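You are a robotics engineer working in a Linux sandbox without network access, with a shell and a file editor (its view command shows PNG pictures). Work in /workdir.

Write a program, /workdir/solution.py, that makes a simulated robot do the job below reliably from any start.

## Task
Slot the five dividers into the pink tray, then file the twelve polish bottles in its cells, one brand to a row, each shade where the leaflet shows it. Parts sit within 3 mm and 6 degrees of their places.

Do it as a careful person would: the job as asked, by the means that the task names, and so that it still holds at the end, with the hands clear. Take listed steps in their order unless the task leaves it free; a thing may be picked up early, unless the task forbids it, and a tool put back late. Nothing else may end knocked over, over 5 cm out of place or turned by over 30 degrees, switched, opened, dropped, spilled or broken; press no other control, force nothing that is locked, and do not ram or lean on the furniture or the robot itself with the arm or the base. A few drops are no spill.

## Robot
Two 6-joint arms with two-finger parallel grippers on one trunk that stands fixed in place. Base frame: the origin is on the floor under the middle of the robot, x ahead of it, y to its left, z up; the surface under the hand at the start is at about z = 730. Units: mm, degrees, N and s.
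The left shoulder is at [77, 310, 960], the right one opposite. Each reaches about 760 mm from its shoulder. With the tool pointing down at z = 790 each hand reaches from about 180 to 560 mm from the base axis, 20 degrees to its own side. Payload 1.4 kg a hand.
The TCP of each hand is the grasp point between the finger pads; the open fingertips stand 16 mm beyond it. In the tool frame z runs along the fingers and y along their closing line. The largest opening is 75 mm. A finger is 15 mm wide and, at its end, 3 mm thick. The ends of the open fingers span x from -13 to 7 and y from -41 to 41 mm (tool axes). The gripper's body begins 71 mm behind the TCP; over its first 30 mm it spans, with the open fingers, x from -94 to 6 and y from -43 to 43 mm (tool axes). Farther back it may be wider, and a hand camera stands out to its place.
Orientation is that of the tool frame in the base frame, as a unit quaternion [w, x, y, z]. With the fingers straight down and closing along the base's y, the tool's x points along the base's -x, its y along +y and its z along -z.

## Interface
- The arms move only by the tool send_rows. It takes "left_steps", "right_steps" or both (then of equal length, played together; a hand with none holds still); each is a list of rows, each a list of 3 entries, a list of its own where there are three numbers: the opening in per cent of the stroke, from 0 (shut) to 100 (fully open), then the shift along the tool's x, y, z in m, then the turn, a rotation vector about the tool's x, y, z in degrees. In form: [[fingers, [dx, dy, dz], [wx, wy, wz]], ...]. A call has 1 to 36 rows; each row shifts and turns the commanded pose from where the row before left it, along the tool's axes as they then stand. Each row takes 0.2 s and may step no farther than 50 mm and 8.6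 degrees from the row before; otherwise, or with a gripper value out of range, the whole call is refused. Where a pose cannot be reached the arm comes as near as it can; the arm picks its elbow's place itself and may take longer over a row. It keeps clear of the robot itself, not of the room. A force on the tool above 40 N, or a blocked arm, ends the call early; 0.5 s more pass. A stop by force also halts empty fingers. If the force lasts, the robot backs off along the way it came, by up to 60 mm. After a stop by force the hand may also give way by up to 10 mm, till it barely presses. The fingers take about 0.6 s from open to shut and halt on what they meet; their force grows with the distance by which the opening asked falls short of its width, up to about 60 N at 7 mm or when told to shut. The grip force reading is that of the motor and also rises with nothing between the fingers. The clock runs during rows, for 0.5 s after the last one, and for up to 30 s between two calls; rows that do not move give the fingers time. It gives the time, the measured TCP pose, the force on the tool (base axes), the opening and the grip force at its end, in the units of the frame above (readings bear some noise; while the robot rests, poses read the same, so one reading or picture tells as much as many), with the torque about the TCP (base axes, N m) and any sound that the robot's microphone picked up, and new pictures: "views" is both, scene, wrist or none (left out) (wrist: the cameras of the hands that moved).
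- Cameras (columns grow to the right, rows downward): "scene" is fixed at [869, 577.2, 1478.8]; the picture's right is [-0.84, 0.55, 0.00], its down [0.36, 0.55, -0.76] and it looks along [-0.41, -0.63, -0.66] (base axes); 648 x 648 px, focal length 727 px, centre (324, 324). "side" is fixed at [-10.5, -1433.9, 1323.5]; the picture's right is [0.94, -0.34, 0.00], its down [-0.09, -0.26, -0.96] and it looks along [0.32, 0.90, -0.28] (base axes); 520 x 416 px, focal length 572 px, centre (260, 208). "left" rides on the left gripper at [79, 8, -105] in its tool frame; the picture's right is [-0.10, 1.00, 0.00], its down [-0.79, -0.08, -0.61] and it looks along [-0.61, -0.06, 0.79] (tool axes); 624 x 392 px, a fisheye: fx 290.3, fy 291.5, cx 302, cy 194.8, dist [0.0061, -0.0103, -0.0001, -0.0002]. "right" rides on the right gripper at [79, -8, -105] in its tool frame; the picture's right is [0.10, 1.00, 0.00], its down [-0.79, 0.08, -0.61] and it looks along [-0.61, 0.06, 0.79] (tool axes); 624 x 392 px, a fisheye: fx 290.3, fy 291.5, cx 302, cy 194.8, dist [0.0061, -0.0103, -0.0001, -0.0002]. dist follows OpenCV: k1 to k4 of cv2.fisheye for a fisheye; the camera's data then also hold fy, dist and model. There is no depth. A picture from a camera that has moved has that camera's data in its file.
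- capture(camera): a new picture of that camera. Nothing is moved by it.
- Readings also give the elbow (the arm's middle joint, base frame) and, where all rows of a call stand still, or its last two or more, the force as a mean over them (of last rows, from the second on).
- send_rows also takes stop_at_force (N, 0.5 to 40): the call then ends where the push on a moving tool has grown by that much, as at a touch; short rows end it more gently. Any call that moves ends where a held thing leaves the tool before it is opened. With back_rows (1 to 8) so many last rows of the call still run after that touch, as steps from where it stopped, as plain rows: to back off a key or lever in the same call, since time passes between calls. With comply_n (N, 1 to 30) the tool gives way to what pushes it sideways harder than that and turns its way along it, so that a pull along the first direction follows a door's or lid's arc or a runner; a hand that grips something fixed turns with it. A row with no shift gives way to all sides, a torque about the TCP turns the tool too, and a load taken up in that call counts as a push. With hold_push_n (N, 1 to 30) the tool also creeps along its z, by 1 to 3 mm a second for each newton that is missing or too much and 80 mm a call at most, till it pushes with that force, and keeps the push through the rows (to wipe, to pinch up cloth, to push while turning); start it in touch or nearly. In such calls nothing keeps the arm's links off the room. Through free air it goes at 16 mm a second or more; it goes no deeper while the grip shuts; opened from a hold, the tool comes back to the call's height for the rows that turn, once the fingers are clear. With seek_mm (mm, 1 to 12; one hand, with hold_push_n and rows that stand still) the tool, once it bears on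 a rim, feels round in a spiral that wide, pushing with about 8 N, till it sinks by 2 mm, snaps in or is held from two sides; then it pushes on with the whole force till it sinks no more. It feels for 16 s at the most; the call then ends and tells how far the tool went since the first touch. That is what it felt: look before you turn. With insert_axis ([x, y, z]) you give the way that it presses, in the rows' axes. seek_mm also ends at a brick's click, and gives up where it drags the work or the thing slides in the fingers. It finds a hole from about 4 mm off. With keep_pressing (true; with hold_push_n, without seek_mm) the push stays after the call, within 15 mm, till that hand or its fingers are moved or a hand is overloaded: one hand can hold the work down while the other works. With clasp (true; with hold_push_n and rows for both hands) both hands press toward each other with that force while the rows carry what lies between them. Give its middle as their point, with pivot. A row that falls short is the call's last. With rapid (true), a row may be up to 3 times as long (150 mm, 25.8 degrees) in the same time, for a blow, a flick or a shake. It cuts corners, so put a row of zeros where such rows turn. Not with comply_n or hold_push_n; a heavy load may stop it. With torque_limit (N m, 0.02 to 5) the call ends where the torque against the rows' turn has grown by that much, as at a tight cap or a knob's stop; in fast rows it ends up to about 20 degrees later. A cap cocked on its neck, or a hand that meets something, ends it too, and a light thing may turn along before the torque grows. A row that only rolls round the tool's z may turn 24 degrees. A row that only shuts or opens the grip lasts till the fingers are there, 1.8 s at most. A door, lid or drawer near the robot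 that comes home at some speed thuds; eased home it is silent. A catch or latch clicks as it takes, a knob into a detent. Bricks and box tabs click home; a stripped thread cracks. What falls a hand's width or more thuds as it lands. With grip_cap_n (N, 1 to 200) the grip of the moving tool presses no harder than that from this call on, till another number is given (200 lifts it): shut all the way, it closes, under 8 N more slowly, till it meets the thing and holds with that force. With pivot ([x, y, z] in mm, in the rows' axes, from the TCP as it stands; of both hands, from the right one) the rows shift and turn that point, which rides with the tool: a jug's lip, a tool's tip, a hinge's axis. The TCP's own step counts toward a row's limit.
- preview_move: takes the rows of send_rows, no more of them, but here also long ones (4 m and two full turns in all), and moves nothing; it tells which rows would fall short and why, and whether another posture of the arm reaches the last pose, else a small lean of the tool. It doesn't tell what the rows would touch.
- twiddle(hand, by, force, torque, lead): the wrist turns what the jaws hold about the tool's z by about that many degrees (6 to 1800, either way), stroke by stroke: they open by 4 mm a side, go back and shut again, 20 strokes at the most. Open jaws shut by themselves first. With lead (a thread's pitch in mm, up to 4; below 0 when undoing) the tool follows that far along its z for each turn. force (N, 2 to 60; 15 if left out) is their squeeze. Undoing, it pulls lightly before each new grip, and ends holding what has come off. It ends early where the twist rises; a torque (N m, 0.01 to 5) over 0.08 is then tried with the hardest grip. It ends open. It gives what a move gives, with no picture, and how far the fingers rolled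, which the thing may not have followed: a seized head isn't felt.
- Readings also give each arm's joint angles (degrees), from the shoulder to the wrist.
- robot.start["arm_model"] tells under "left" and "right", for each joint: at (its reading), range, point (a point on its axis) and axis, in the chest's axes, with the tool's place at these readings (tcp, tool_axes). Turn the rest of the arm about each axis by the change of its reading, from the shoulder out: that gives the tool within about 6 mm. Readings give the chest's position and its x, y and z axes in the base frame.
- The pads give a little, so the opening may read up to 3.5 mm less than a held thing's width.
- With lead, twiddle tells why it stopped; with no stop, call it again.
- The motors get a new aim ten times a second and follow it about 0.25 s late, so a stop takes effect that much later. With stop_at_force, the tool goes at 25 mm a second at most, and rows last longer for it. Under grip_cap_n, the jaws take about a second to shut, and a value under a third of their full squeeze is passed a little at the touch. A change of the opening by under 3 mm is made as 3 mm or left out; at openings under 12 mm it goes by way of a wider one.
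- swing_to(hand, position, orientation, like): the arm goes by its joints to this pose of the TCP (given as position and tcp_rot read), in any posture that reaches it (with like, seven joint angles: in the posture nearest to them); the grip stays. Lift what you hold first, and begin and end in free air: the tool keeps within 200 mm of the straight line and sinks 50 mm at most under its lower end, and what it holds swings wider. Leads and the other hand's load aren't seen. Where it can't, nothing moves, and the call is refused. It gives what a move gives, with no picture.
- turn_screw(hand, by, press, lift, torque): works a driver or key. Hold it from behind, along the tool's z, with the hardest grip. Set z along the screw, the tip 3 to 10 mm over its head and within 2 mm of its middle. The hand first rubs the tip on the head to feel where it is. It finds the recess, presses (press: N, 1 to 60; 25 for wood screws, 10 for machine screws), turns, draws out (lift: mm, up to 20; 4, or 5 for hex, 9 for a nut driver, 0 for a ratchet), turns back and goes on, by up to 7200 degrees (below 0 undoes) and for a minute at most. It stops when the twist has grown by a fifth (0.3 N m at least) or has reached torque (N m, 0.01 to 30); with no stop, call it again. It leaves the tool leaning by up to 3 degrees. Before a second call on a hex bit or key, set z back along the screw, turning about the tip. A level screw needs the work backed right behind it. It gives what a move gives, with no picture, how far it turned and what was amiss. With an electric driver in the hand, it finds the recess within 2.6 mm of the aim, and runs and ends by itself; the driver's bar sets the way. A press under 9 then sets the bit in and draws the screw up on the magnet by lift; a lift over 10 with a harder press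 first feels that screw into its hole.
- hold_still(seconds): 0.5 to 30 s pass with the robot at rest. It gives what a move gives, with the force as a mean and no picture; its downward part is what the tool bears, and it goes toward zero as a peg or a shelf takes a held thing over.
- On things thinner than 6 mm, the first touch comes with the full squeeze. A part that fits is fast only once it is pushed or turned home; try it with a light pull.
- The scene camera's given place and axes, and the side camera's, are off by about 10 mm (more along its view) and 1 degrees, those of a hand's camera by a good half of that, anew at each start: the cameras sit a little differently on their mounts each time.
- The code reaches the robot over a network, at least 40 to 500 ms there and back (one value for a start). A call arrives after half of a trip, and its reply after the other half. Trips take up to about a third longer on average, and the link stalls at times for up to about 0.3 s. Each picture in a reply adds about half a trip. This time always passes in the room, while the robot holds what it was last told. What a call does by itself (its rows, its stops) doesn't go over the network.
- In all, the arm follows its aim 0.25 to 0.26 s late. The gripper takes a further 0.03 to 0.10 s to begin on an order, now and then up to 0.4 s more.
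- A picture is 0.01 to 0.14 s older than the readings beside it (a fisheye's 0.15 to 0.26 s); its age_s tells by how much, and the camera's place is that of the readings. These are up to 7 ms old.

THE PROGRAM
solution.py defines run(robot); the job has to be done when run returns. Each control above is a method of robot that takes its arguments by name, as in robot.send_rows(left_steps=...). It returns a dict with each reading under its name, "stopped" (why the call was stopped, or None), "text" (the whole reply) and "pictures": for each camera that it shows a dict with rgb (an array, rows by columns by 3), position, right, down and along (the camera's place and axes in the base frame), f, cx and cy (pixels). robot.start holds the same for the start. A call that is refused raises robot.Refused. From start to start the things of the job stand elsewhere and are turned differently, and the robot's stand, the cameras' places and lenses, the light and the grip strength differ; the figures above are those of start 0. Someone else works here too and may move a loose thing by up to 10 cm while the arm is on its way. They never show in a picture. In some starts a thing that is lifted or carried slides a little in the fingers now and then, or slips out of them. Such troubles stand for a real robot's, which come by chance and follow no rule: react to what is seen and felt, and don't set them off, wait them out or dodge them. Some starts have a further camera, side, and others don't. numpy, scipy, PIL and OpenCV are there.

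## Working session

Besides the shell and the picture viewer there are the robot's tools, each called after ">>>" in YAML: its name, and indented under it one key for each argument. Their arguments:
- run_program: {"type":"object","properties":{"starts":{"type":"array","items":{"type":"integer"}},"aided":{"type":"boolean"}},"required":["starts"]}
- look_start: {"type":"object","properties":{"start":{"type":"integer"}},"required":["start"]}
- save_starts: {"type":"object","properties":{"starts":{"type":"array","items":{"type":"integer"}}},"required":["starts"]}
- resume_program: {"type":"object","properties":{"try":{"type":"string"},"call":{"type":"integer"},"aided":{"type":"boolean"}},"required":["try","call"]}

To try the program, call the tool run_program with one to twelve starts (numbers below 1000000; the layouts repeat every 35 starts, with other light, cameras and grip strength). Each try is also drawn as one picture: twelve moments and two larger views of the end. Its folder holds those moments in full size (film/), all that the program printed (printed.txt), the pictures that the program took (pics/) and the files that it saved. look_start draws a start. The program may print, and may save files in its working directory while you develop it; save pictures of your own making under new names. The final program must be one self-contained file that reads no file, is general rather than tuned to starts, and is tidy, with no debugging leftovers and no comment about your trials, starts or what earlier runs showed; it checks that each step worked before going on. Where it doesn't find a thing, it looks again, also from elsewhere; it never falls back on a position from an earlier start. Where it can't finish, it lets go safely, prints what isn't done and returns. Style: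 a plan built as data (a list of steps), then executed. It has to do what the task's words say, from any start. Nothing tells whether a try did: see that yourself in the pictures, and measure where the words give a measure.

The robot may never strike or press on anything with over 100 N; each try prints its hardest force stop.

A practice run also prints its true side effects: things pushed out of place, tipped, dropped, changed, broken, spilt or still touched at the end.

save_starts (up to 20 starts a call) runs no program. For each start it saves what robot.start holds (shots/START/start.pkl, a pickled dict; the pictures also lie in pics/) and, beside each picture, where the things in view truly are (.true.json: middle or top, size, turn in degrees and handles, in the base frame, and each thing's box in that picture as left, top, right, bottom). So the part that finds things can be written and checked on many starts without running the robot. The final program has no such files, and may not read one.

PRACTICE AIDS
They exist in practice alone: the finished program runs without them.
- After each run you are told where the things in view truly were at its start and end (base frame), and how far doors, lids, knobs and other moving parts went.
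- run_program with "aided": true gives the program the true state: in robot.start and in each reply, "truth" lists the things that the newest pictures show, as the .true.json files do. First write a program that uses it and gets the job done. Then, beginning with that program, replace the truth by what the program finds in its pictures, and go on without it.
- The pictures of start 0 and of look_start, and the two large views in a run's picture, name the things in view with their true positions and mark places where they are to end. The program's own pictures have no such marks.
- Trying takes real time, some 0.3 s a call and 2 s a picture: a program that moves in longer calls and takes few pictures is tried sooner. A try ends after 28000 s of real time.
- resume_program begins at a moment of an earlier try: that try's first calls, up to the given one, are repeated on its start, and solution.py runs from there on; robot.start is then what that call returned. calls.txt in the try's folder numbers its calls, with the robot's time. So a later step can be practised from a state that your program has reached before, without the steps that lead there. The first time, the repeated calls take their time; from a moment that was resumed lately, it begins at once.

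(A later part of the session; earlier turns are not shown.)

```bash
cd /workdir; cat src/a_geometry.py src/b_view.py src/c_board.py src/d_hand.py
```

```text
import copy
import itertools
from contextlib import contextmanager, suppress
from dataclasses import dataclass, field

import cv2
import numpy as np
from scipy.linalg import block_diag
from scipy.spatial.transform import Rotation

# ---------------------------------------------------------------- geometry

X, Y, Z = np.eye(3)


def unit(v):
    v = np.asarray(v, float)
    return v / np.maximum(np.linalg.norm(v, axis=-1, keepdims=True), 1e-12)


def wrap(angle, period=360.0):
    return (angle + period / 2) % period - period / 2


def heading(angle):
    """Level unit vector(s) at an angle in degrees from the x axis."""
    a = np.radians(angle)
    return np.stack([np.cos(a), np.sin(a), np.zeros_like(a)], -1)


def bearing(v):
    return np.degrees(np.arctan2(v[..., 1], v[..., 0]))


def turn(axis, angle):
    """4x4 rotation(s) by degrees about coordinate axis 0, 1 or 2."""
    a = np.radians(np.asarray(angle, float))
    i, j = (axis + 1) % 3, (axis + 2) % 3
    T = np.zeros(a.shape + (4, 4))
    T[..., axis, axis] = T[..., 3, 3] = 1
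    T[..., i, i] = T[..., j, j] = np.cos(a)
    T[..., j, i] = np.sin(a)
    T[..., i, j] = -np.sin(a)
    return T


def shift(v):
    v = np.asarray(v, float)
    T = np.broadcast_to(np.eye(4), v.shape[:-1] + (4, 4)).copy()
    T[..., :3, 3] = v
    return T


def inverse(T):
    out = np.zeros_like(T)
    out[..., :3, :3] = np.swapaxes(T[..., :3, :3], -1, -2)
    out[..., :3, 3] = -np.einsum('...ji,...j->...i', T[..., :3, :3], T[..., :3, 3])
    out[..., 3, 3] = 1
    return out


def apply(T, points):
    """Points (m, 3) carried by one pose or by a stack of poses."""
    if T.ndim == 2:
        return points @ T[:3, :3].T + T[:3, 3]
    return points @ np.swapaxes(T[..., :3, :3], -1, -2) + T[..., None, :3, 3]


def cross_matrix(v):
    return np.cross(np.eye(3), np.asarray(v, float)[..., None, :])


def nudged(T, step):
    """T shifted (mm) and turned about its own origin (degrees), in the outer frame's axes."""
    step = np.asarray(step, float)
    angle = np.radians(np.linalg.norm(step[..., 3:], axis=-1))[..., None, None]
    K = cross_matrix(unit(step[..., 3:]))
    out = shift(T[..., :3, 3] + step[..., :3])
    out[..., :3, :3] = (np.eye(3) + np.sin(angle) * K + (1 - np.cos(angle)) * K @ K) @ T[..., :3, :3]
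    return out


def lever(offset):
    """Matrix that tells a step of a rigid body as the step of its point at this offset."""
    L = np.broadcast_to(np.eye(6), offset.shape[:-1] + (6, 6)).copy()
    L[..., :3, 3:] = -np.radians(cross_matrix(offset))
    return L


def difference(A, B):
    """The step for which nudged(B, step) is A."""
    R = A[:3, :3] @ B[:3, :3].T
    v = np.array([R[2, 1] - R[1, 2], R[0, 2] - R[2, 0], R[1, 0] - R[0, 1]]) / 2
    angle = np.arctan2(np.linalg.norm(v), (np.trace(R) - 1) / 2)
    w = unit(v) * angle if angle < 3 else cv2.Rodrigues(R)[0].ravel()
    return np.r_[A[:3, 3] - B[:3, 3], np.degrees(w)]


def frame(origin, x, y, z):
    T = shift(origin)
    u, _, vt = np.linalg.svd(np.stack([x, y, z], 1))
    T[:3, :3] = u @ vt
    return T


def flat_pose(x, y, z, yaw):
    return shift([x, y, z]) @ turn(2, yaw)


def raised(T, height):
    return shift(height * Z) @ T


def grid(*axes):
    return np.stack(np.meshgrid(*axes, indexing='ij'), -1).reshape(-1, len(axes)).astype(float)


# -------------------------------------------------------------- kinematics

SIDES = {'left': -1, 'right': 1}
JOINT_LOW = np.array([-148.0, -88, 2, -88, 2, -118])
JOINT_HIGH = np.array([173.0, 118, 175, 88, 178, 118])
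UPPER_ARM, FOREARM, WRIST_LINK = 264.0, np.array([245.0, 0, 60]), 74.0
WRIST_TO_TOOL = shift([-44.0, 0, -166.3]) @ turn(1, 180)
STRAIGHT_ELBOW = np.degrees(np.arctan2(FOREARM[2], FOREARM[0]))


def shoulder(side):
    return np.array([60.0, -300.0 * side, 960.0])


def links(side, q):
    """Frames after each of the six joints and of the tool, for joint angles q (..., 6)."""
    q = np.moveaxis(np.asarray(q, float), -1, 0)
    moves = [shift(shoulder(side)) @ turn(2, side * q[0]),
             shift(20 * X) @ turn(1, q[1]),
             shift(UPPER_ARM * Z) @ turn(1, q[2] - 90),
             shift(FOREARM) @ turn(1, q[3] - 90),
             shift(-WRIST_LINK * Z) @ turn(0, -side * (q[4] - 90)),
             turn(2, -side * q[5]),
             WRIST_TO_TOOL]
    return list(itertools.accumulate(moves, np.matmul))


def forward(side, q):
    return links(side, q)[-1]


def jacobian(side, q):
    """The tool's step for one degree of each joint, (..., 6, 6)."""
    *frames, tool = links(side, q)
    axes = [sign * T[..., :3, axis] for T, axis, sign in zip(frames, (2, 1, 1, 1, 0, 2), (side, 1, 1, 1, -side, -side))]
    return np.stack([np.concatenate([np.radians(np.cross(axis, tool[..., :3, 3] - T[..., :3, 3])), axis], -1)
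                     for T, axis in zip(frames, axes)], -1)


def backward(side, T):
    """Elbow-up joint angles for tool pose(s) T; the elbow is straight where the arm is too short."""
    W = T @ inverse(WRIST_TO_TOOL)
    reach = W[..., :3, 3] - shoulder(side)
    swing = bearing(reach)
    R = turn(2, -swing) @ W
    pitch = np.degrees(np.arctan2(R[..., 0, 2], R[..., 2, 2]))
    lean = -np.degrees(np.arcsin(np.clip(R[..., 1, 2], -1, 1)))
    roll = bearing((turn(0, -lean) @ turn(1, -pitch) @ R)[..., :3, 0])
    r = np.hypot(reach[..., 0], reach[..., 1]) - 20 + WRIST_LINK * np.sin(np.radians(pitch))
    z = reach[..., 2] + WRIST_LINK * np.cos(np.radians(pitch))
    fore = np.linalg.norm(FOREARM)
    cosine = (r * r + z * z - UPPER_ARM ** 2 - fore ** 2) / (2 * UPPER_ARM * fore)
    bend = np.arccos(np.clip(cosine, -1, 1))
    lift = np.degrees(np.arctan2(r, z) - np.arctan2(fore * np.sin(bend), UPPER_ARM + fore * np.cos(bend)))
    elbow = np.degrees(bend) + STRAIGHT_ELBOW
    return np.stack([side * swing, lift, elbow, pitch + 180 - lift - elbow, 90 - side * lean, -side * roll], -1)


def hand_pose(point, azimuth, tilt=0.0, roll=0.0):
    """Tool pose with the camera behind the fingers as seen along the azimuth.

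    The fingers lean forward by tilt; roll then turns the tool about them."""
    return shift(point) @ turn(2, azimuth) @ turn(1, -np.asarray(tilt, float)) @ turn(2, roll) @ turn(1, 180)
# ------------------------------------------------------------------ views

CAMERA_AXES = ('right', 'down', 'along')


class View:
    """One picture with its lens and its camera's pose."""

    def __init__(self, picture):
        self.rgb = np.ascontiguousarray(picture['rgb'])
        self.pose = frame(picture['position'], *(picture[k] for k in CAMERA_AXES))
        self.focal = np.array([picture['f'], picture.get('fy', picture['f'])])
        self.centre = np.array([picture['cx'], picture['cy']])
        self.dist = picture['dist'] if picture.get('model') == 'fisheye' else None
        self.gain = np.ones(3, np.float32)
        self.clear = np.zeros(self.rgb.shape[:2], np.uint8)
        self.clear[2:-2, 2:-2] = 1
        if self.dist is not None:
            rows, columns = np.ogrid[:self.rgb.shape[0], :self.rgb.shape[1]]
            self.clear[np.hypot(columns - self.centre[0], rows - self.centre[1]) > 1.05 * self.focal[0]] = 0

    @property
    def eye(self):
        return self.pose[:3, 3]

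    def moved(self, T):
        view = copy.copy(self)
        view.pose, view.tray = T @ self.pose, T @ self.tray
        return view

    def project(self, points, pose=None):
        pose = self.pose if pose is None else pose
        d = (points - pose[:3, 3]) @ pose[:3, :3]
        if self.dist is None:
            scale = 1 / np.maximum(d[..., 2], 1e-3)
        else:
            r = np.maximum(np.hypot(d[..., 0], d[..., 1]), 1e-9)
            angle = np.minimum(np.arctan2(r, d[..., 2]), 1.6)
            a2, k = angle * angle, self.dist
            scale = angle * (1 + a2 * (k[0] + a2 * (k[1] + a2 * (k[2] + a2 * k[3])))) / r
        return self.centre + self.focal * d[..., :2] * scale[..., None]

    def lookup(self, image, pixels, mode=cv2.INTER_LINEAR):
        """Values of an image of this view's size at pixels (..., 2); zero outside it."""
        flat = pixels.reshape(-1, 2).astype(np.float32)
        count = len(flat)
        padded = np.zeros((max(1, -(-count // 1024)) * 1024, 2), np.float32)
        padded[:count] = flat
        values = cv2.remap(image, padded.reshape(-1, 1024, 2), None, mode)
        return values.reshape((-1,) + image.shape[2:])[:count].reshape(pixels.shape[:-1] + image.shape[2:])

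    def colours(self, pixels):
        return self.lookup(self.rgb, pixels).astype(np.float32) * self.gain

    def shows(self, pixels):
        return self.lookup(self.clear, pixels, cv2.INTER_NEAREST) > 0

    def blank(self, bodies):
        """Mark the parts of the picture that convex bodies cover."""
        covered = np.zeros_like(self.clear)
        for points in bodies:
            cv2.fillConvexPoly(covered, cv2.convexHull(self.project(points).round().astype(np.int32)), 1)
        self.clear = self.clear * (cv2.dilate(covered, np.ones((3, 3), np.uint8)) == 0)

    def scale_at(self, point):
        """Pixels per millimetre at a point."""
        return self.focal[0] / np.linalg.norm(point - self.eye, axis=-1)


@dataclass
class Outline:
    """Points on a model's edges, the edges' directions, and the side on which the model lies."""
    points: np.ndarray
    along: np.ndarray
    inward: np.ndarray
    kinds: np.ndarray

    @staticmethod
    def line(a, b, inward, kind, spacing=4.0, trim=2.0):
        a, b = np.asarray(a, float), np.asarray(b, float)
        length = np.linalg.norm(b - a)
        at = np.linspace(trim, length - trim, max(2, int(length / spacing)))[:, None]
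        along = np.tile((b - a) / length, (len(at), 1))
        return Outline(a + at * along, along, np.tile(np.asarray(inward, float), (len(at), 1)), np.full(len(at), kind))

    @staticmethod
    def join(parts):
        return Outline(*(np.concatenate([getattr(p, k) for p in parts]) for k in ('points', 'along', 'inward', 'kinds')))

    def placed(self, T):
        return Outline(apply(T, self.points), self.along @ T[:3, :3].T, self.inward @ T[:3, :3].T, self.kinds)

    def only(self, keep):
        return Outline(self.points[keep], self.along[keep], self.inward[keep], self.kinds[keep])


class Profiles:
    """Colours on short lines across an outline, at half-pixel steps from outside to inside."""
    PAD = 8

    def __init__(self, view, outline, reach):
        self.pixels = view.project(outline.points)
        tangent = unit(view.project(outline.points + 0.1 * outline.along) - self.pixels)
        self.normals = np.stack([-tangent[:, 1], tangent[:, 0]], 1)
        inward = view.project(outline.points + 0.1 * outline.inward) - self.pixels
        self.normals *= np.where((inward * self.normals).sum(1) < 0, -1, 1)[:, None]
        steps = int(np.ceil(2 * reach)) + self.PAD
        offsets = np.arange(-steps, steps + 1) / 2
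        self.lines = self.pixels[:, None] + offsets[None, :, None] * self.normals[:, None]
        self.colours = view.colours(self.lines)
        self.offsets = offsets[self.PAD:-self.PAD]
        shown = view.shows(self.lines)
        self.shown = self.at(shown, -4) & self.at(shown, 4)

    def at(self, values, half_pixels):
        """Values along the lines, taken that much farther inside than each candidate offset."""
        return values[:, self.PAD + half_pixels:values.shape[1] - self.PAD + half_pixels]

    def rise(self, values, half_pixels=2):
        return self.at(values, half_pixels) - self.at(values, -half_pixels)

    def white_ridge(self, widths):
        """How plainly a white band, on each line so many pixels wide, has its middle at each offset."""
        white, widths = self.colours.min(-1), np.clip(np.round(0.9 * widths), 2, 6).astype(int)
        score = np.zeros((len(white), len(self.offsets)))
        for half in np.unique(widths):
            rising = self.at(white, 2 - half) - self.at(white, -2 - half)
            falling = self.at(white, half - 2) - self.at(white, half + 2)
            score[widths == half] = np.sqrt(np.maximum(rising, 0) * np.maximum(falling, 0))[widths == half]
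        return score * self.at(white > 0.75 * self.colours.max(-1), 0)

    def best(self, score, least):
        """Which lines hold an edge, and the pixel at which each has it."""
        score = score * self.shown
        peak = score.argmax(1)
        top = score.max(1, keepdims=True)
        near = np.abs(np.arange(score.shape[1]) - peak[:, None]) <= 5
        weight = np.maximum(score - 0.6 * top, 0) * near
        offset = (weight * self.offsets).sum(1) / np.maximum(weight.sum(1), 1e-9)
        found = (top[:, 0] > least) & (peak > 0) & (peak < score.shape[1] - 1)
        return found, self.pixels + offset[:, None] * self.normals


def solve(residuals, x, prior, softness, noise=1.0, rounds=4):
    """Robust Gauss-Newton fit of x, which a prior (an information matrix) draws toward zero.

    Returns x, its information matrix and the residuals that are left."""
    x = np.array(x, float)
    for _ in range(rounds):
        r = residuals(x)
        J = np.stack([(residuals(x + step) - r) / 0.01 for step in 0.01 * np.eye(len(x))], 1)
        weight = 1 / (1 + (r / softness) ** 2) / noise ** 2
        information = J.T @ (J * weight[:, None]) + prior
        x -= np.linalg.solve(information, J.T @ (weight * r) + prior @ x)
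    return x, information, residuals(x)


def loose(*deviations):
    """Information matrix of independent values with these standard deviations."""
    return np.diag(1 / np.square(np.hstack(deviations).astype(float)))
# ---------------------------------------------------------- board and tray

MAT_TOP, BOARD_TOP = 730.0, 736.0
BOARD_HALF, MAT_HALF_WIDTH = np.array([160.0, 290.0]), 360.0
TRAY_HALF, TRAY_HEIGHT, TRAY_WALL, TRAY_FLOOR = np.array([62.9, 83.4]), 29.0, 2.5, 4.0
LABEL_HALF, DIVIDER_THICKNESS = 44.0, 2.0
CORNERS = np.array([[-1, -1], [1, -1], [1, 1], [-1, 1]])
FACES = np.array([[0, -1, 0], [1, 0, 0], [0, 1, 0], [-1, 0, 0]])


@dataclass
class Match:
    """How many of a model's edge points were found in a picture, of how many that are in view."""
    found: int
    expected: int

    @property
    def share(self):
        return self.found / (self.expected + 10)


def tints(colours):
    """Logarithms of red and of blue over green."""
    log = np.log(colours.astype(np.float32) + 6)
    return log[..., 0] - log[..., 1], log[..., 2] - log[..., 1]


def is_pink(colours):
    red, blue = tints(colours)
    return (red > 0.5) & (blue > 0.12) & (red > blue)


def is_wood(colours):
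    red, blue = tints(colours)
    return (red > -0.02) & (red < 0.42) & (blue < -0.08) & (blue > -0.75) & (colours[..., 0] > 70)


def is_mat(colours):
    red, blue = tints(colours)
    return (red < -0.12) & (red > -0.6) & (np.abs(blue) < 0.2) & (colours[..., 1] > 45)


def corner(half, k, z):
    return np.r_[CORNERS[k % 4] * half, z]


def facing(half, eye):
    return [FACES[k] @ (eye - corner(half, k, 0)) > 0 for k in range(4)]


def board_outline(board, eye):
    faces = facing(BOARD_HALF, apply(inverse(board), eye))
    heights = [(MAT_TOP - BOARD_TOP) / 2 if seen else 0 for seen in faces]
    return Outline.join([Outline.line(corner(BOARD_HALF, k, z), corner(BOARD_HALF, k + 1, z), -FACES[k], 'board', 6)
                         for k, z in enumerate(heights)]).placed(board)


def tray_outline(tray, eye):
    """The tray's edges that can be seen from the eye, in the tray's frame; its label would mislead and is left out."""
    faces = facing(TRAY_HALF, apply(inverse(tray), eye))
    lines = []
    for k, out in enumerate(FACES):
        outer = (TRAY_HALF, 0, Z, 'tray') if faces[k] else (TRAY_HALF, TRAY_HEIGHT, -out, 'tray')
        lines += [Outline.line(corner(half, k, z), corner(half, k + 1, z), inward, kind, 3, 4)
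                  for half, z, inward, kind in (outer, (TRAY_HALF - TRAY_WALL, TRAY_HEIGHT, out, 'rim'))]
        if faces[k] != faces[k - 1]:
            inward = -FACES[k - 1] if faces[k] else -out
            lines.append(Outline.line(corner(TRAY_HALF, k, 0), corner(TRAY_HALF, k, TRAY_HEIGHT), inward, 'tray', 3, 3))
    outline = Outline.join(lines)
    x, y, z = outline.points.T
    return outline.only((x > 0) | (np.abs(y) > LABEL_HALF) | (z > 1))


def match_board_edges(view, outline, reach):
    """For board and tray edges: which are found in the picture, at which pixels, and their normals."""
    lines = Profiles(view, outline, reach)
    c = lines.colours
    pink, wood, mat = is_pink(c), is_wood(c), is_mat(c)
    scores = {'board': lines.rise(c[..., 0] - 0.76 * c[..., 1]) * lines.at(wood, 5) * lines.at(mat, -5),
              'tray': lines.rise(0.4 * c[..., 0] - c[..., 1]) * lines.at(pink, 5) * lines.at(wood | mat, -5),
              'rim': lines.rise(c[..., 0]) * lines.at(pink, 0) * lines.at(pink, -4) * (reach < 4),
              'ridge': lines.white_ridge(DIVIDER_THICKNESS * view.scale_at(outline.points)) * lines.at(~wood, -8) * lines.at(~wood, 8)}
    score = sum(s * (outline.kinds == kind)[:, None] for kind, s in scores.items())
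    found, pixels = lines.best(score, 10)
    return found, pixels[found], lines.normals[found]


def slid(pose, step):
    """A pose moved over the table by x, y and yaw."""
    return nudged(pose, np.r_[step[:2], 0, 0, 0, step[2]])


def fit_view(view, board, tray, ridges, prior, reaches):
    """Fit the camera's pose and the tray's place to the edges of board and tray, and to the ridges of its dividers.

    Returns their nine changes, the information on these, and for board and tray how many
    edge points match and how many are in view."""
    guess, x = view.pose, np.zeros(9)
    for reach in reaches:
        view.pose, placed = nudged(guess, x[:6]), slid(tray, x[6:])
        fixed, moving = board_outline(board, view.eye), Outline.join([tray_outline(placed, view.eye), *ridges])
        outline = Outline.join([fixed, moving.placed(placed)])
        found, pixels, normals = match_board_edges(view, outline, reach)
        fixed, moving = fixed.points[found[:len(fixed.points)]], moving.points[found[len(fixed.points):]]

        def residuals(x):
            points = np.vstack([fixed, apply(slid(tray, x[6:]), moving)])
            return ((view.project(points, nudged(guess, x[:6])) - pixels) * normals).sum(1)

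        x, information, left = solve(residuals, x, prior, max(0.4, reach / 4), noise=max(0.7, reach / 4), rounds=3)
    shown = view.shows(view.project(outline.points))
    view.pose = guess
    matching = outline.kinds[found][np.abs(left) < 1]
    return x, information - prior, {kind: Match((matching == kind).sum(), (outline.kinds[shown] == kind).sum())
                                    for kind in ('board', 'tray', 'ridge')}
# -------------------------------------------------------------------- hand

STROKE = 75.0
FINGER_OUTER = np.array([[6, 2.75, 16], [6.4, 7.3, -11.4], [7.6, 13.3, -29], [7.8, 19.7, -45]])
FINGER_INNER = np.array([[-5.5, 0, 16], [-25.1, 0.4, -7], [-45.8, 1.9, -30]])


def on_finger(points, finger, width):
    """Points given from a finger's pad outward, in the tool frame."""
    return np.asarray(points, float) * [1, finger, 1] + finger * width / 2 * Y


def finger_outline(width):
    lines = []
    for finger in (-1, 1):
        for edge, inward in ((FINGER_OUTER, -finger * Y), (FINGER_INNER, finger * Y)):
            points = on_finger(edge, finger, width)
            lines += [Outline.line(a, b, inward, 'finger', 2, 1.5) for a, b in zip(points, points[1:])]
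        lines.append(Outline.line(*on_finger([[6, 0, 16], FINGER_OUTER[0]], finger, width), -Z, 'finger', 1, 1.3))
    return Outline.join(lines)


def fit_mount(views, nominal):
    """The camera's pose in the tool frame, from the edges of the open fingers in its pictures."""
    outline, x = finger_outline(STROKE), np.zeros(6)
    for reach in (24, 16, 10, 6, 3, 2):
        matches = []
        for view in views:
            view.pose = nominal @ nudged(np.eye(4), x)
            lines = Profiles(view, outline, reach)
            light = lines.colours.max(-1)
            found, pixels = lines.best(-lines.rise(light) * (lines.at(light, 6) < 80) * (lines.at(light, -6) > 90), 25)
            matches.append((view, outline.points[found], pixels[found], lines.normals[found]))

        def residuals(x):
            mount = nominal @ nudged(np.eye(4), x)
            return np.concatenate([((view.project(points, mount) - pixels) * normals).sum(1)
                                   for view, points, pixels, normals in matches])

        x = solve(residuals, x, loose(4, 4, 8, 0.4, 0.4, 0.4), max(0.4, reach / 6))[0]
    return nominal @ nudged(np.eye(4), x)


def hide_hand(view, tool, width):
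    """Mark the part of a wrist picture that the fingers and the gripper's body cover."""
    pieces = [grid([-94, 10], np.linspace(-46, 46, 5), [-52, -100])]
    for finger in (-1, 1):
        tip = [[6, 0, 16], [-6, 0, 16], [6, 3, 16], [6.5, 7.5, -11], [6.5, 0, -11], [-29, 0, -11]]
        root = tip[3:] + [[8, 20, -45], [8, 25, -56], [8, 25, -72], [-30, 25, -72], [8, 0, -72], [-90, 0, -55]]
        pieces += [on_finger(tip, finger, width), on_finger(root, finger, width)]
    view.blank(apply(tool, piece) for piece in pieces)


def finger_balls():
    """Balls (x, y, z, radius) that fill a finger, from its pad outward."""
    balls = []
    for z in (14, 8, 1, -7, -16, -26, -37, -48):
        radius = max(2.0, np.interp(-z, -FINGER_OUTER[:, 2], FINGER_OUTER[:, 1]) / 2)
        front, back = 6.5 - radius, np.interp(-z, [-16, 30, 55], [-6, -50, -94]) + 1.4 * radius
        balls += [[x, radius, z, radius] for x in np.linspace(front, back, int((front - back) / max(8, 2 * radius)) + 2)]
    return np.array(balls + [[x, 12, -62, 13] for x in (-5, -25)])


FINGER_BALLS = finger_balls()
BODY_BALLS = np.array([[x, y, -70, 16] for x in np.linspace(-80, -6, 5) for y in (-29, -10, 10, 29)]
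                      + [[-44, 0, z, 31] for z in (-100, -130)]
                      + [[x, 0, -118, 11] for x in (0, 20, 40, 60)], float)
LINK_BALLS = {2: np.array([[x, 0, 60, 38] for x in np.linspace(45, 245, 5)]),
              4: np.array([[x, 0, 0, 35] for x in (0, 32, 64)], float)}


def carried(T, balls):
    """Balls (..., m, 4) moved by a stack of poses."""
    centres = apply(T, balls[..., :3])
    return np.concatenate([centres, np.broadcast_to(balls[..., 3:], centres.shape[:-1] + (1,))], -1)


def hand_balls(side, width):
    """Balls that fill the hand, in the tool frame, for one opening or for each of several."""
    shut = np.vstack([FINGER_BALLS, FINGER_BALLS * [1, -1, 1, 1], BODY_BALLS, [[85, -9 * side, -113, 20]]])
    finger = np.repeat([1, -1, 0], [len(FINGER_BALLS), len(FINGER_BALLS), len(BODY_BALLS) + 1])
    return shut + np.multiply.outer(width, np.outer(finger, [0, 0.5, 0, 0]))
```

```bash
cd /workdir; cat src/e_arm.py src/f_table.py
```

```text
# --------------------------------------------------------------------- arm

LAG_RISING, LAG_FALLING = np.array([[0.2, 0.4, 0.37, 0.48, 0.4, 0.3], [0.22, 0.8, 0.6, 0.54, 0.42, 0.3]])
LAG_BY_REACH, SAG_BY_LOAD = np.array([[0, 0.058, 0, 0, 0, 0], [0, 0.013, 0.02, 0.3, 0.22, 0]])
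GEAR_PLAY = np.array([0.14, 0.04, 0.0, 0.04, 0.09, 0.04])
UNLOADED = np.array([1, 0, 0, 0, 1, 1])


class Mishap(Exception):
    """A step did not go as it should; the things that it concerned have to be looked at again."""


class Errors:
    """Gaussian-process model of how far the hand truly is from where its motors say."""
    SPREAD = np.r_[25, 25, 8, 0.5, 0.5, [2.0] * 6, [1.0] * 3]
    LOCAL = ((35.0, 1.0, 0.12), (8.0, 0.7, 0.07))
    MEMORY = 70

    def __init__(self, side):
        self.side = side
        self.records, self.usual = [], np.zeros(3)
        self.joints, self.weights, self.precision = np.zeros((0, 6)), np.zeros(0), np.zeros((0, 0))

    def features(self, q):
        tool = forward(self.side, q)
        stand = lever(tool[..., :3, 3] - shoulder(self.side))[..., :5]
        hand = np.concatenate([tool[..., :3, :3], 0 * tool[..., :3, :3]], -2)
        return np.concatenate([stand, jacobian(self.side, q), hand], -1) * self.SPREAD

    def covariance(self, a, b):
        Fa, Fb = (self.features(q).reshape(-1, len(self.SPREAD)) for q in (a, b))
        apart = np.square(a[:, None] - b).sum(-1)
        return Fa @ Fb.T + sum(np.kron(np.exp(-apart / (2 * span ** 2)), np.diag(np.repeat([mm, degrees], 3) ** 2))
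                               for span, mm, degrees in self.LOCAL)

    def learn(self, q, offset, doubt):
        self.records.append((q, offset, doubt))
        if len(self.records) > self.MEMORY:
            del self.records[self.MEMORY // 4]
        joints, offsets, doubts = zip(*self.records)
        self.joints, self.usual = np.array(joints), np.median(offsets, 0)[:3]
        self.precision = np.linalg.inv(self.covariance(self.joints, self.joints) + block_diag(*doubts))
        self.weights = self.precision @ np.concatenate(offsets)

    def offset(self, q):
        rows, weights = q.reshape(-1, 6), self.weights.reshape(-1, 6)
        out = self.features(rows) @ np.einsum('nij,ni->j', self.features(self.joints), weights)
        apart = np.square(rows[:, None] - self.joints).sum(-1)
        for span, mm, degrees in self.LOCAL:
            out += np.exp(-apart / (2 * span ** 2)) @ weights * np.repeat([mm, degrees], 3) ** 2
        return out.reshape(q.shape)

    def doubt(self, q):
        shared = self.covariance(q[None], self.joints)
        return self.covariance(q[None], q[None]) - shared @ self.precision @ shared.T


class Arm:
    """One arm: its readings, what it was last told, and where its hand truly is."""

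    def __init__(self, robot, name):
        self.robot, self.name, self.side = robot, name, SIDES[name]
        self.errors = Errors(self.side)
        self.link, self.bias, self.trim = np.zeros(6), np.zeros(6), np.eye(4)
        self.read(robot.start)
        self.told = forward(self.side, self.q)
        self.opening, self.load, self.adrift, self.gains = STROKE, 0.0, False, []
        self.mount = inverse(forward(self.side, self.q)) @ View(robot.start['pictures'][name]).pose

    def read(self, reply):
        q = np.array(reply[f'{self.name}_joint angles'], float)[[0, 1, 3, 4, 5, 6]]
        miss = np.array(reply[f'{self.name}_position']) - forward(self.side, q)[:3, 3]
        J = jacobian(self.side, q)[:3]
        self.q = q + J.T @ np.linalg.solve(J @ J.T + 8 * np.eye(3), miss)
        self.link = np.clip(self.link, self.q - GEAR_PLAY, self.q + GEAR_PLAY)
        self.width = reply[f'{self.name}_width']

    def pose_at(self, q):
        return nudged(forward(self.side, q), self.errors.offset(q))

    @property
    def pose(self):
        """Where the hand is, by the model of its errors and by what its camera saw last."""
        return self.trim @ self.pose_at(self.link)

    def joints_for(self, T, rounds=2):
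        q = backward(self.side, shift(-self.errors.usual) @ T)
        for _ in range(rounds):
            q = backward(self.side, nudged(T, -self.errors.offset(q)))
        return q

    def order(self, control, **arguments):
        """Call one of the robot's controls; raises Mishap where the arm was refused, was stopped or fell short."""
        try:
            reply = control(**arguments)
            self.read(reply)
            trouble = reply['stopped'] or 'out of reach' in reply['text'] and 'out of reach'
        except self.robot.Refused as refusal:
            trouble = str(refusal)
        if trouble:
            self.told, self.adrift = forward(self.side, self.q), True
            raise Mishap(f'the {self.name} arm stopped short: {trouble}')

    def jump(self, q):
        """Let the robot go to these joint angles by itself, which also sets anew what its rows count from."""
        pose = forward(self.side, q)
        self.order(self.robot.swing_to, hand=self.name, position=pose[:3, 3].tolist(), like=np.insert(q, 2, 0).tolist(),
                   orientation=np.roll(Rotation.from_matrix(pose[:3, :3]).as_quat(), 1).tolist())
        self.told, self.trim, self.adrift = pose, np.eye(4), False

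    def send(self, commands, opening=None):
        """Play joint commands, one to a row."""
        self.opening = self.opening if opening is None else float(np.clip(opening, 0, STROKE))
        rows = []
        for pose in forward(self.side, commands - self.bias):
            whole = difference(pose, self.told)
            for parts in range(int(max(np.linalg.norm(whole[:3]) / 49, np.linalg.norm(whole[3:]) / 8.5)) + 1, 0, -1):
                along, about = (difference(pose, self.told) / parts).reshape(2, 3) @ self.told[:3, :3]
                along, about = along.round(1), about.round(2)
                rows.append([100 * self.opening / STROKE, (along / 1000).tolist(), about.tolist()])
                self.told = self.told @ nudged(np.eye(4), np.r_[along, about])
        for first in range(0, len(rows), 36):
            self.order(self.robot.send_rows, **{f'{self.name}_steps': rows[first:first + 36]})

    def follow(self, path, opening=None):
        """Pass along a path of joint angles, leading each moving joint by what friction and load hold back."""
        path = np.array(path)
        direct = np.clip(path, np.minimum(self.link, path[-1]), np.maximum(self.link, path[-1]))
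        path = np.where(np.abs(direct - path).max(0) < 0.4, direct, path)
        still = np.abs(path - self.link).max(0) < 0.05
        link, way, commands = self.link, np.zeros(6), []
        for q, leverage in zip(path, jacobian(self.side, path)[:, 2]):
            moving = np.abs(q - link) > 0.02
            way, link = np.where(moving, np.sign(q - link), way), np.where(moving, q, link)
            lag = np.where(way > 0, LAG_RISING, LAG_FALLING) + GEAR_PLAY + LAG_BY_REACH * np.abs(leverage)
            commands.append(np.where(still, self.q, q + way * lag) + self.load * SAG_BY_LOAD * leverage)
        self.send(commands + commands[-1:], opening)

    def glide(self, *goals, pace):
        """Take the hand straight through poses nearby, by so many millimetres a row, and learn the joints' bias from it."""
        path = [self.pose]
        for goal in goals:
            step = difference(goal, path[-1])
            rows = int(max(np.linalg.norm(step[:3]), 3 * np.linalg.norm(step[3:])) / pace) + 1
            path += list(nudged(path[-1], np.arange(1, rows + 1)[:, None] / rows * step))
        joints, start = self.joints_for(inverse(self.trim) @ np.array(path[1:]), 3), self.link
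        self.follow(joints)
        self.bias += 0.12 * np.clip(self.link - joints[-1], -0.3, 0.3) * (np.abs(joints[-1] - start) > 0.15) * UNLOADED

    def swing(self, stations, opening=None):
        """Go by the joints through these angles, slowing at each."""
        path, self.trim = [self.link], np.eye(4)
        for q in stations:
            step = difference(forward(self.side, q), forward(self.side, path[-1]))
            rows = max(np.linalg.norm(step[:3]) / 45, np.linalg.norm(step[3:]) / 8, np.abs(q - path[-1]).max() / 12)
            if rows > 0.001:
                path += list(path[-1] + eased(int(1.5 * rows) + 3)[:, None] * (q - path[-1]))
        self.follow(path, opening)

    def set_fingers(self, opening):
        self.send([self.q] * 4, opening)


def eased(rows):
    t = np.arange(1, rows + 1) / rows
    return t * t * (3 - 2 * t)
# ------------------------------------------------------ looking at the table

TABLE_MIDDLE = shift([450, 0, BOARD_TOP])
WOOD_COLOUR, MAT_COLOUR = np.array([200.0, 174, 132]), np.array([100.0, 132, 128])


def find_rectangle(view, votes, around, span, half):
    """Pose of the rectangle, near a pose and at its height, whose pixels have more votes than its surroundings."""
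    cell, band = 4.0, 20.0
    steps = np.arange(-span, span + 1, cell)
    points = grid(steps, steps, [0])
    sizes = [tuple(2 * np.round((half[::-1] + margin) / cell).astype(int) + 1) for margin in (0, band)]
    inner, outer = (np.prod(size) for size in sizes)
    votes = np.float32(votes * view.clear)
    best = (-np.inf, around)
    for yaw in np.arange(-30, 31, 3):
        plane = around @ turn(2, yaw)
        flat = view.lookup(votes, view.project(apply(plane, points))).reshape(len(steps), -1)
        within, widened = (cv2.boxFilter(flat, -1, size, normalize=False, borderType=cv2.BORDER_CONSTANT) for size in sizes)
        score = (within / inner - (widened - within) / (outer - inner)).ravel()
        if score.max() > best[0]:
            best = (score.max(), plane @ shift(points[score.argmax()]))
    return best[1]


def box_distance(points, pose, half):
    """Signed distance from a box, or in the plane from a rectangle where half has two entries."""
    over = np.abs((points - pose[:3, 3]) @ pose[:3, :len(half)]) - half
    return np.linalg.norm(np.maximum(over, 0), axis=-1) + np.minimum(over.max(-1), 0)


class Table:
    """Where the board and the tray are. Every picture is placed by their edges."""
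    TRAY_DOUBT = loose(3, 3, 1.5)

    def __init__(self, robot):
        self.robot = robot
        self.board = self.tray = None
        self.ridges = []

    def capture(self, camera):
        return View(self.robot.capture(camera=camera)['pictures'][camera])

    def footing(self, points):
        """Height of what lies under points: the tray's floor, the board or the mat."""
        return (np.where(box_distance(points, self.board, BOARD_HALF) < 0, BOARD_TOP, MAT_TOP)
                + TRAY_FLOOR * self.in_tray(points))

    def in_tray(self, points):
        return box_distance(points, self.tray, TRAY_HALF) < 0

    def locate(self, view):
        """Search a picture for the board and the tray; tells whether the board was found."""
        red = tints(view.rgb)[0]
        self.board = find_rectangle(view, np.clip(red - np.median(red), -0.25, 0.15), TABLE_MIDDLE, 600, BOARD_HALF)
        self.tray = self.board
        self.balance(view, [])
        self.board = self.find_board(view)
        self.tray = self.find_tray(view)
        self.place(view, view.pose, np.diag([20.0, 20, 10, 2, 2, 2]) ** 2, self.tray)
        return view.match['board'].share > 0.6

    def find_board(self, view):
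        colours = view.rgb * view.gain
        return find_rectangle(view, 1.0 * is_wood(colours) - is_mat(colours), self.board, 440, BOARD_HALF)

    def find_tray(self, view):
        rise = shift(TRAY_HEIGHT / 2 * Z)
        return find_rectangle(view, is_pink(view.rgb * view.gain), self.board @ rise, 320, TRAY_HALF + 3) @ inverse(rise)

    def balance(self, view, earlier):
        """Set a picture's gains so that board and mat have their usual colours, keeping near its camera's earlier gains."""
        points = apply(self.board, grid(np.arange(-190, 191, 10), np.arange(-320, 321, 10), [0]))
        outside = box_distance(points, self.board, BOARD_HALF)
        pixels = view.project(points)
        usable = view.shows(pixels) & (box_distance(points, self.tray, TRAY_HALF) > 30)
        colours = view.lookup(view.rgb, pixels)
        red = tints(colours)[0]
        wood = usable & (outside < -10)
        if wood.sum() >= 20:
            mat = usable & (outside > 10) & (red < np.median(red[wood]) - 0.25)
            gains, weights = [], []
            for part, usual in ((wood, WOOD_COLOUR), (mat, MAT_COLOUR)):
                if part.sum() >= 20:
                    middle = np.median(colours[part], 0)
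                    gains.append(np.log(usual / (middle + 1)))
                    weights.append(min(part.sum(), 200) * np.where(middle < 240, 1, 0.1))
            earlier.append(np.average(gains, 0, weights))
        if earlier:
            usual = np.median(earlier[:16], 0)
            view.gain = np.float32(np.exp(usual + np.clip(np.mean(earlier[-1] - usual), -0.08, 0.08)))

    def place(self, view, guess, doubt, tray=None):
        """Set a view's pose, starting from a guess, and the tray's where the view shows it well."""
        tray, tray_doubt = (self.tray, self.TRAY_DOUBT) if tray is None else (tray, self.TRAY_DOUBT / 9)
        spread = np.sqrt(np.diag(doubt))
        widest = np.clip(4 * spread[:3].max() + 15 * spread[3:].max(), 16, 40)
        view.pose = guess
        x, gained, view.match = fit_view(view, self.board, tray, self.ridges, block_diag(np.linalg.inv(doubt), tray_doubt),
                                         np.r_[np.geomspace(widest, 2, 7), 2])
        view.pose = nudged(guess, x[:6])
        shared = gained[:6, 6:]
        view.information = gained[:6, :6] - shared @ np.linalg.solve(gained[6:, 6:] + tray_doubt, shared.T)
        view.has_tray = any(view.match[kind].found > 40 and view.match[kind].share > 0.45 for kind in ('tray', 'ridge'))
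        if view.has_tray:
            self.tray = slid(tray, x[6:])
        view.tray = self.tray

    def place_by_hand(self, view, arm, q):
        """Place a picture that an arm took at these joint angles, and teach the arm where its hand was."""
        tool = arm.pose_at(q)
        guess = view.pose = tool @ arm.mount
        hide_hand(view, tool, arm.width)
        self.balance(view, arm.gains)
        to_eye = lever(view.eye - tool[:3, 3])
        doubt = to_eye @ (4 * arm.errors.doubt(q) + np.diag([1, 1, 1, 0.2, 0.2, 0.2]) ** 2) @ to_eye.T
        if not arm.errors.records:
            guess = self.board @ inverse(self.find_board(view)) @ guess
            doubt = np.diag([20.0, 20, 15, 3, 3, 3]) ** 2
        self.place(view, guess, doubt)
        self.balance(view, arm.gains)
        if not view.has_tray and view.match['board'].share > 0.4 and view.match['tray'].expected > 40:
            tray = self.find_tray(view)
            if box_distance(tray[:3, 3], self.board, BOARD_HALF) < 0:
                self.place(view, guess, doubt, tray)
        view.tool = view.pose @ inverse(arm.mount)
        view.placed = view.match['board'].share > (0.2 if view.has_tray else 0.45)
        if view.placed:
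            noise = np.linalg.inv(to_eye.T @ view.information @ to_eye + 1e-4 * np.eye(6))
            arm.errors.learn(q, difference(view.tool, forward(arm.side, q)), 2 * noise + np.diag([0.25] * 3 + [0.05] * 3) ** 2)
        return view

    def look(self, arm):
        view = self.place_by_hand(self.capture(arm.name), arm, arm.link)
        arm.trim = view.tool @ inverse(arm.pose_at(arm.link))
        return view
```

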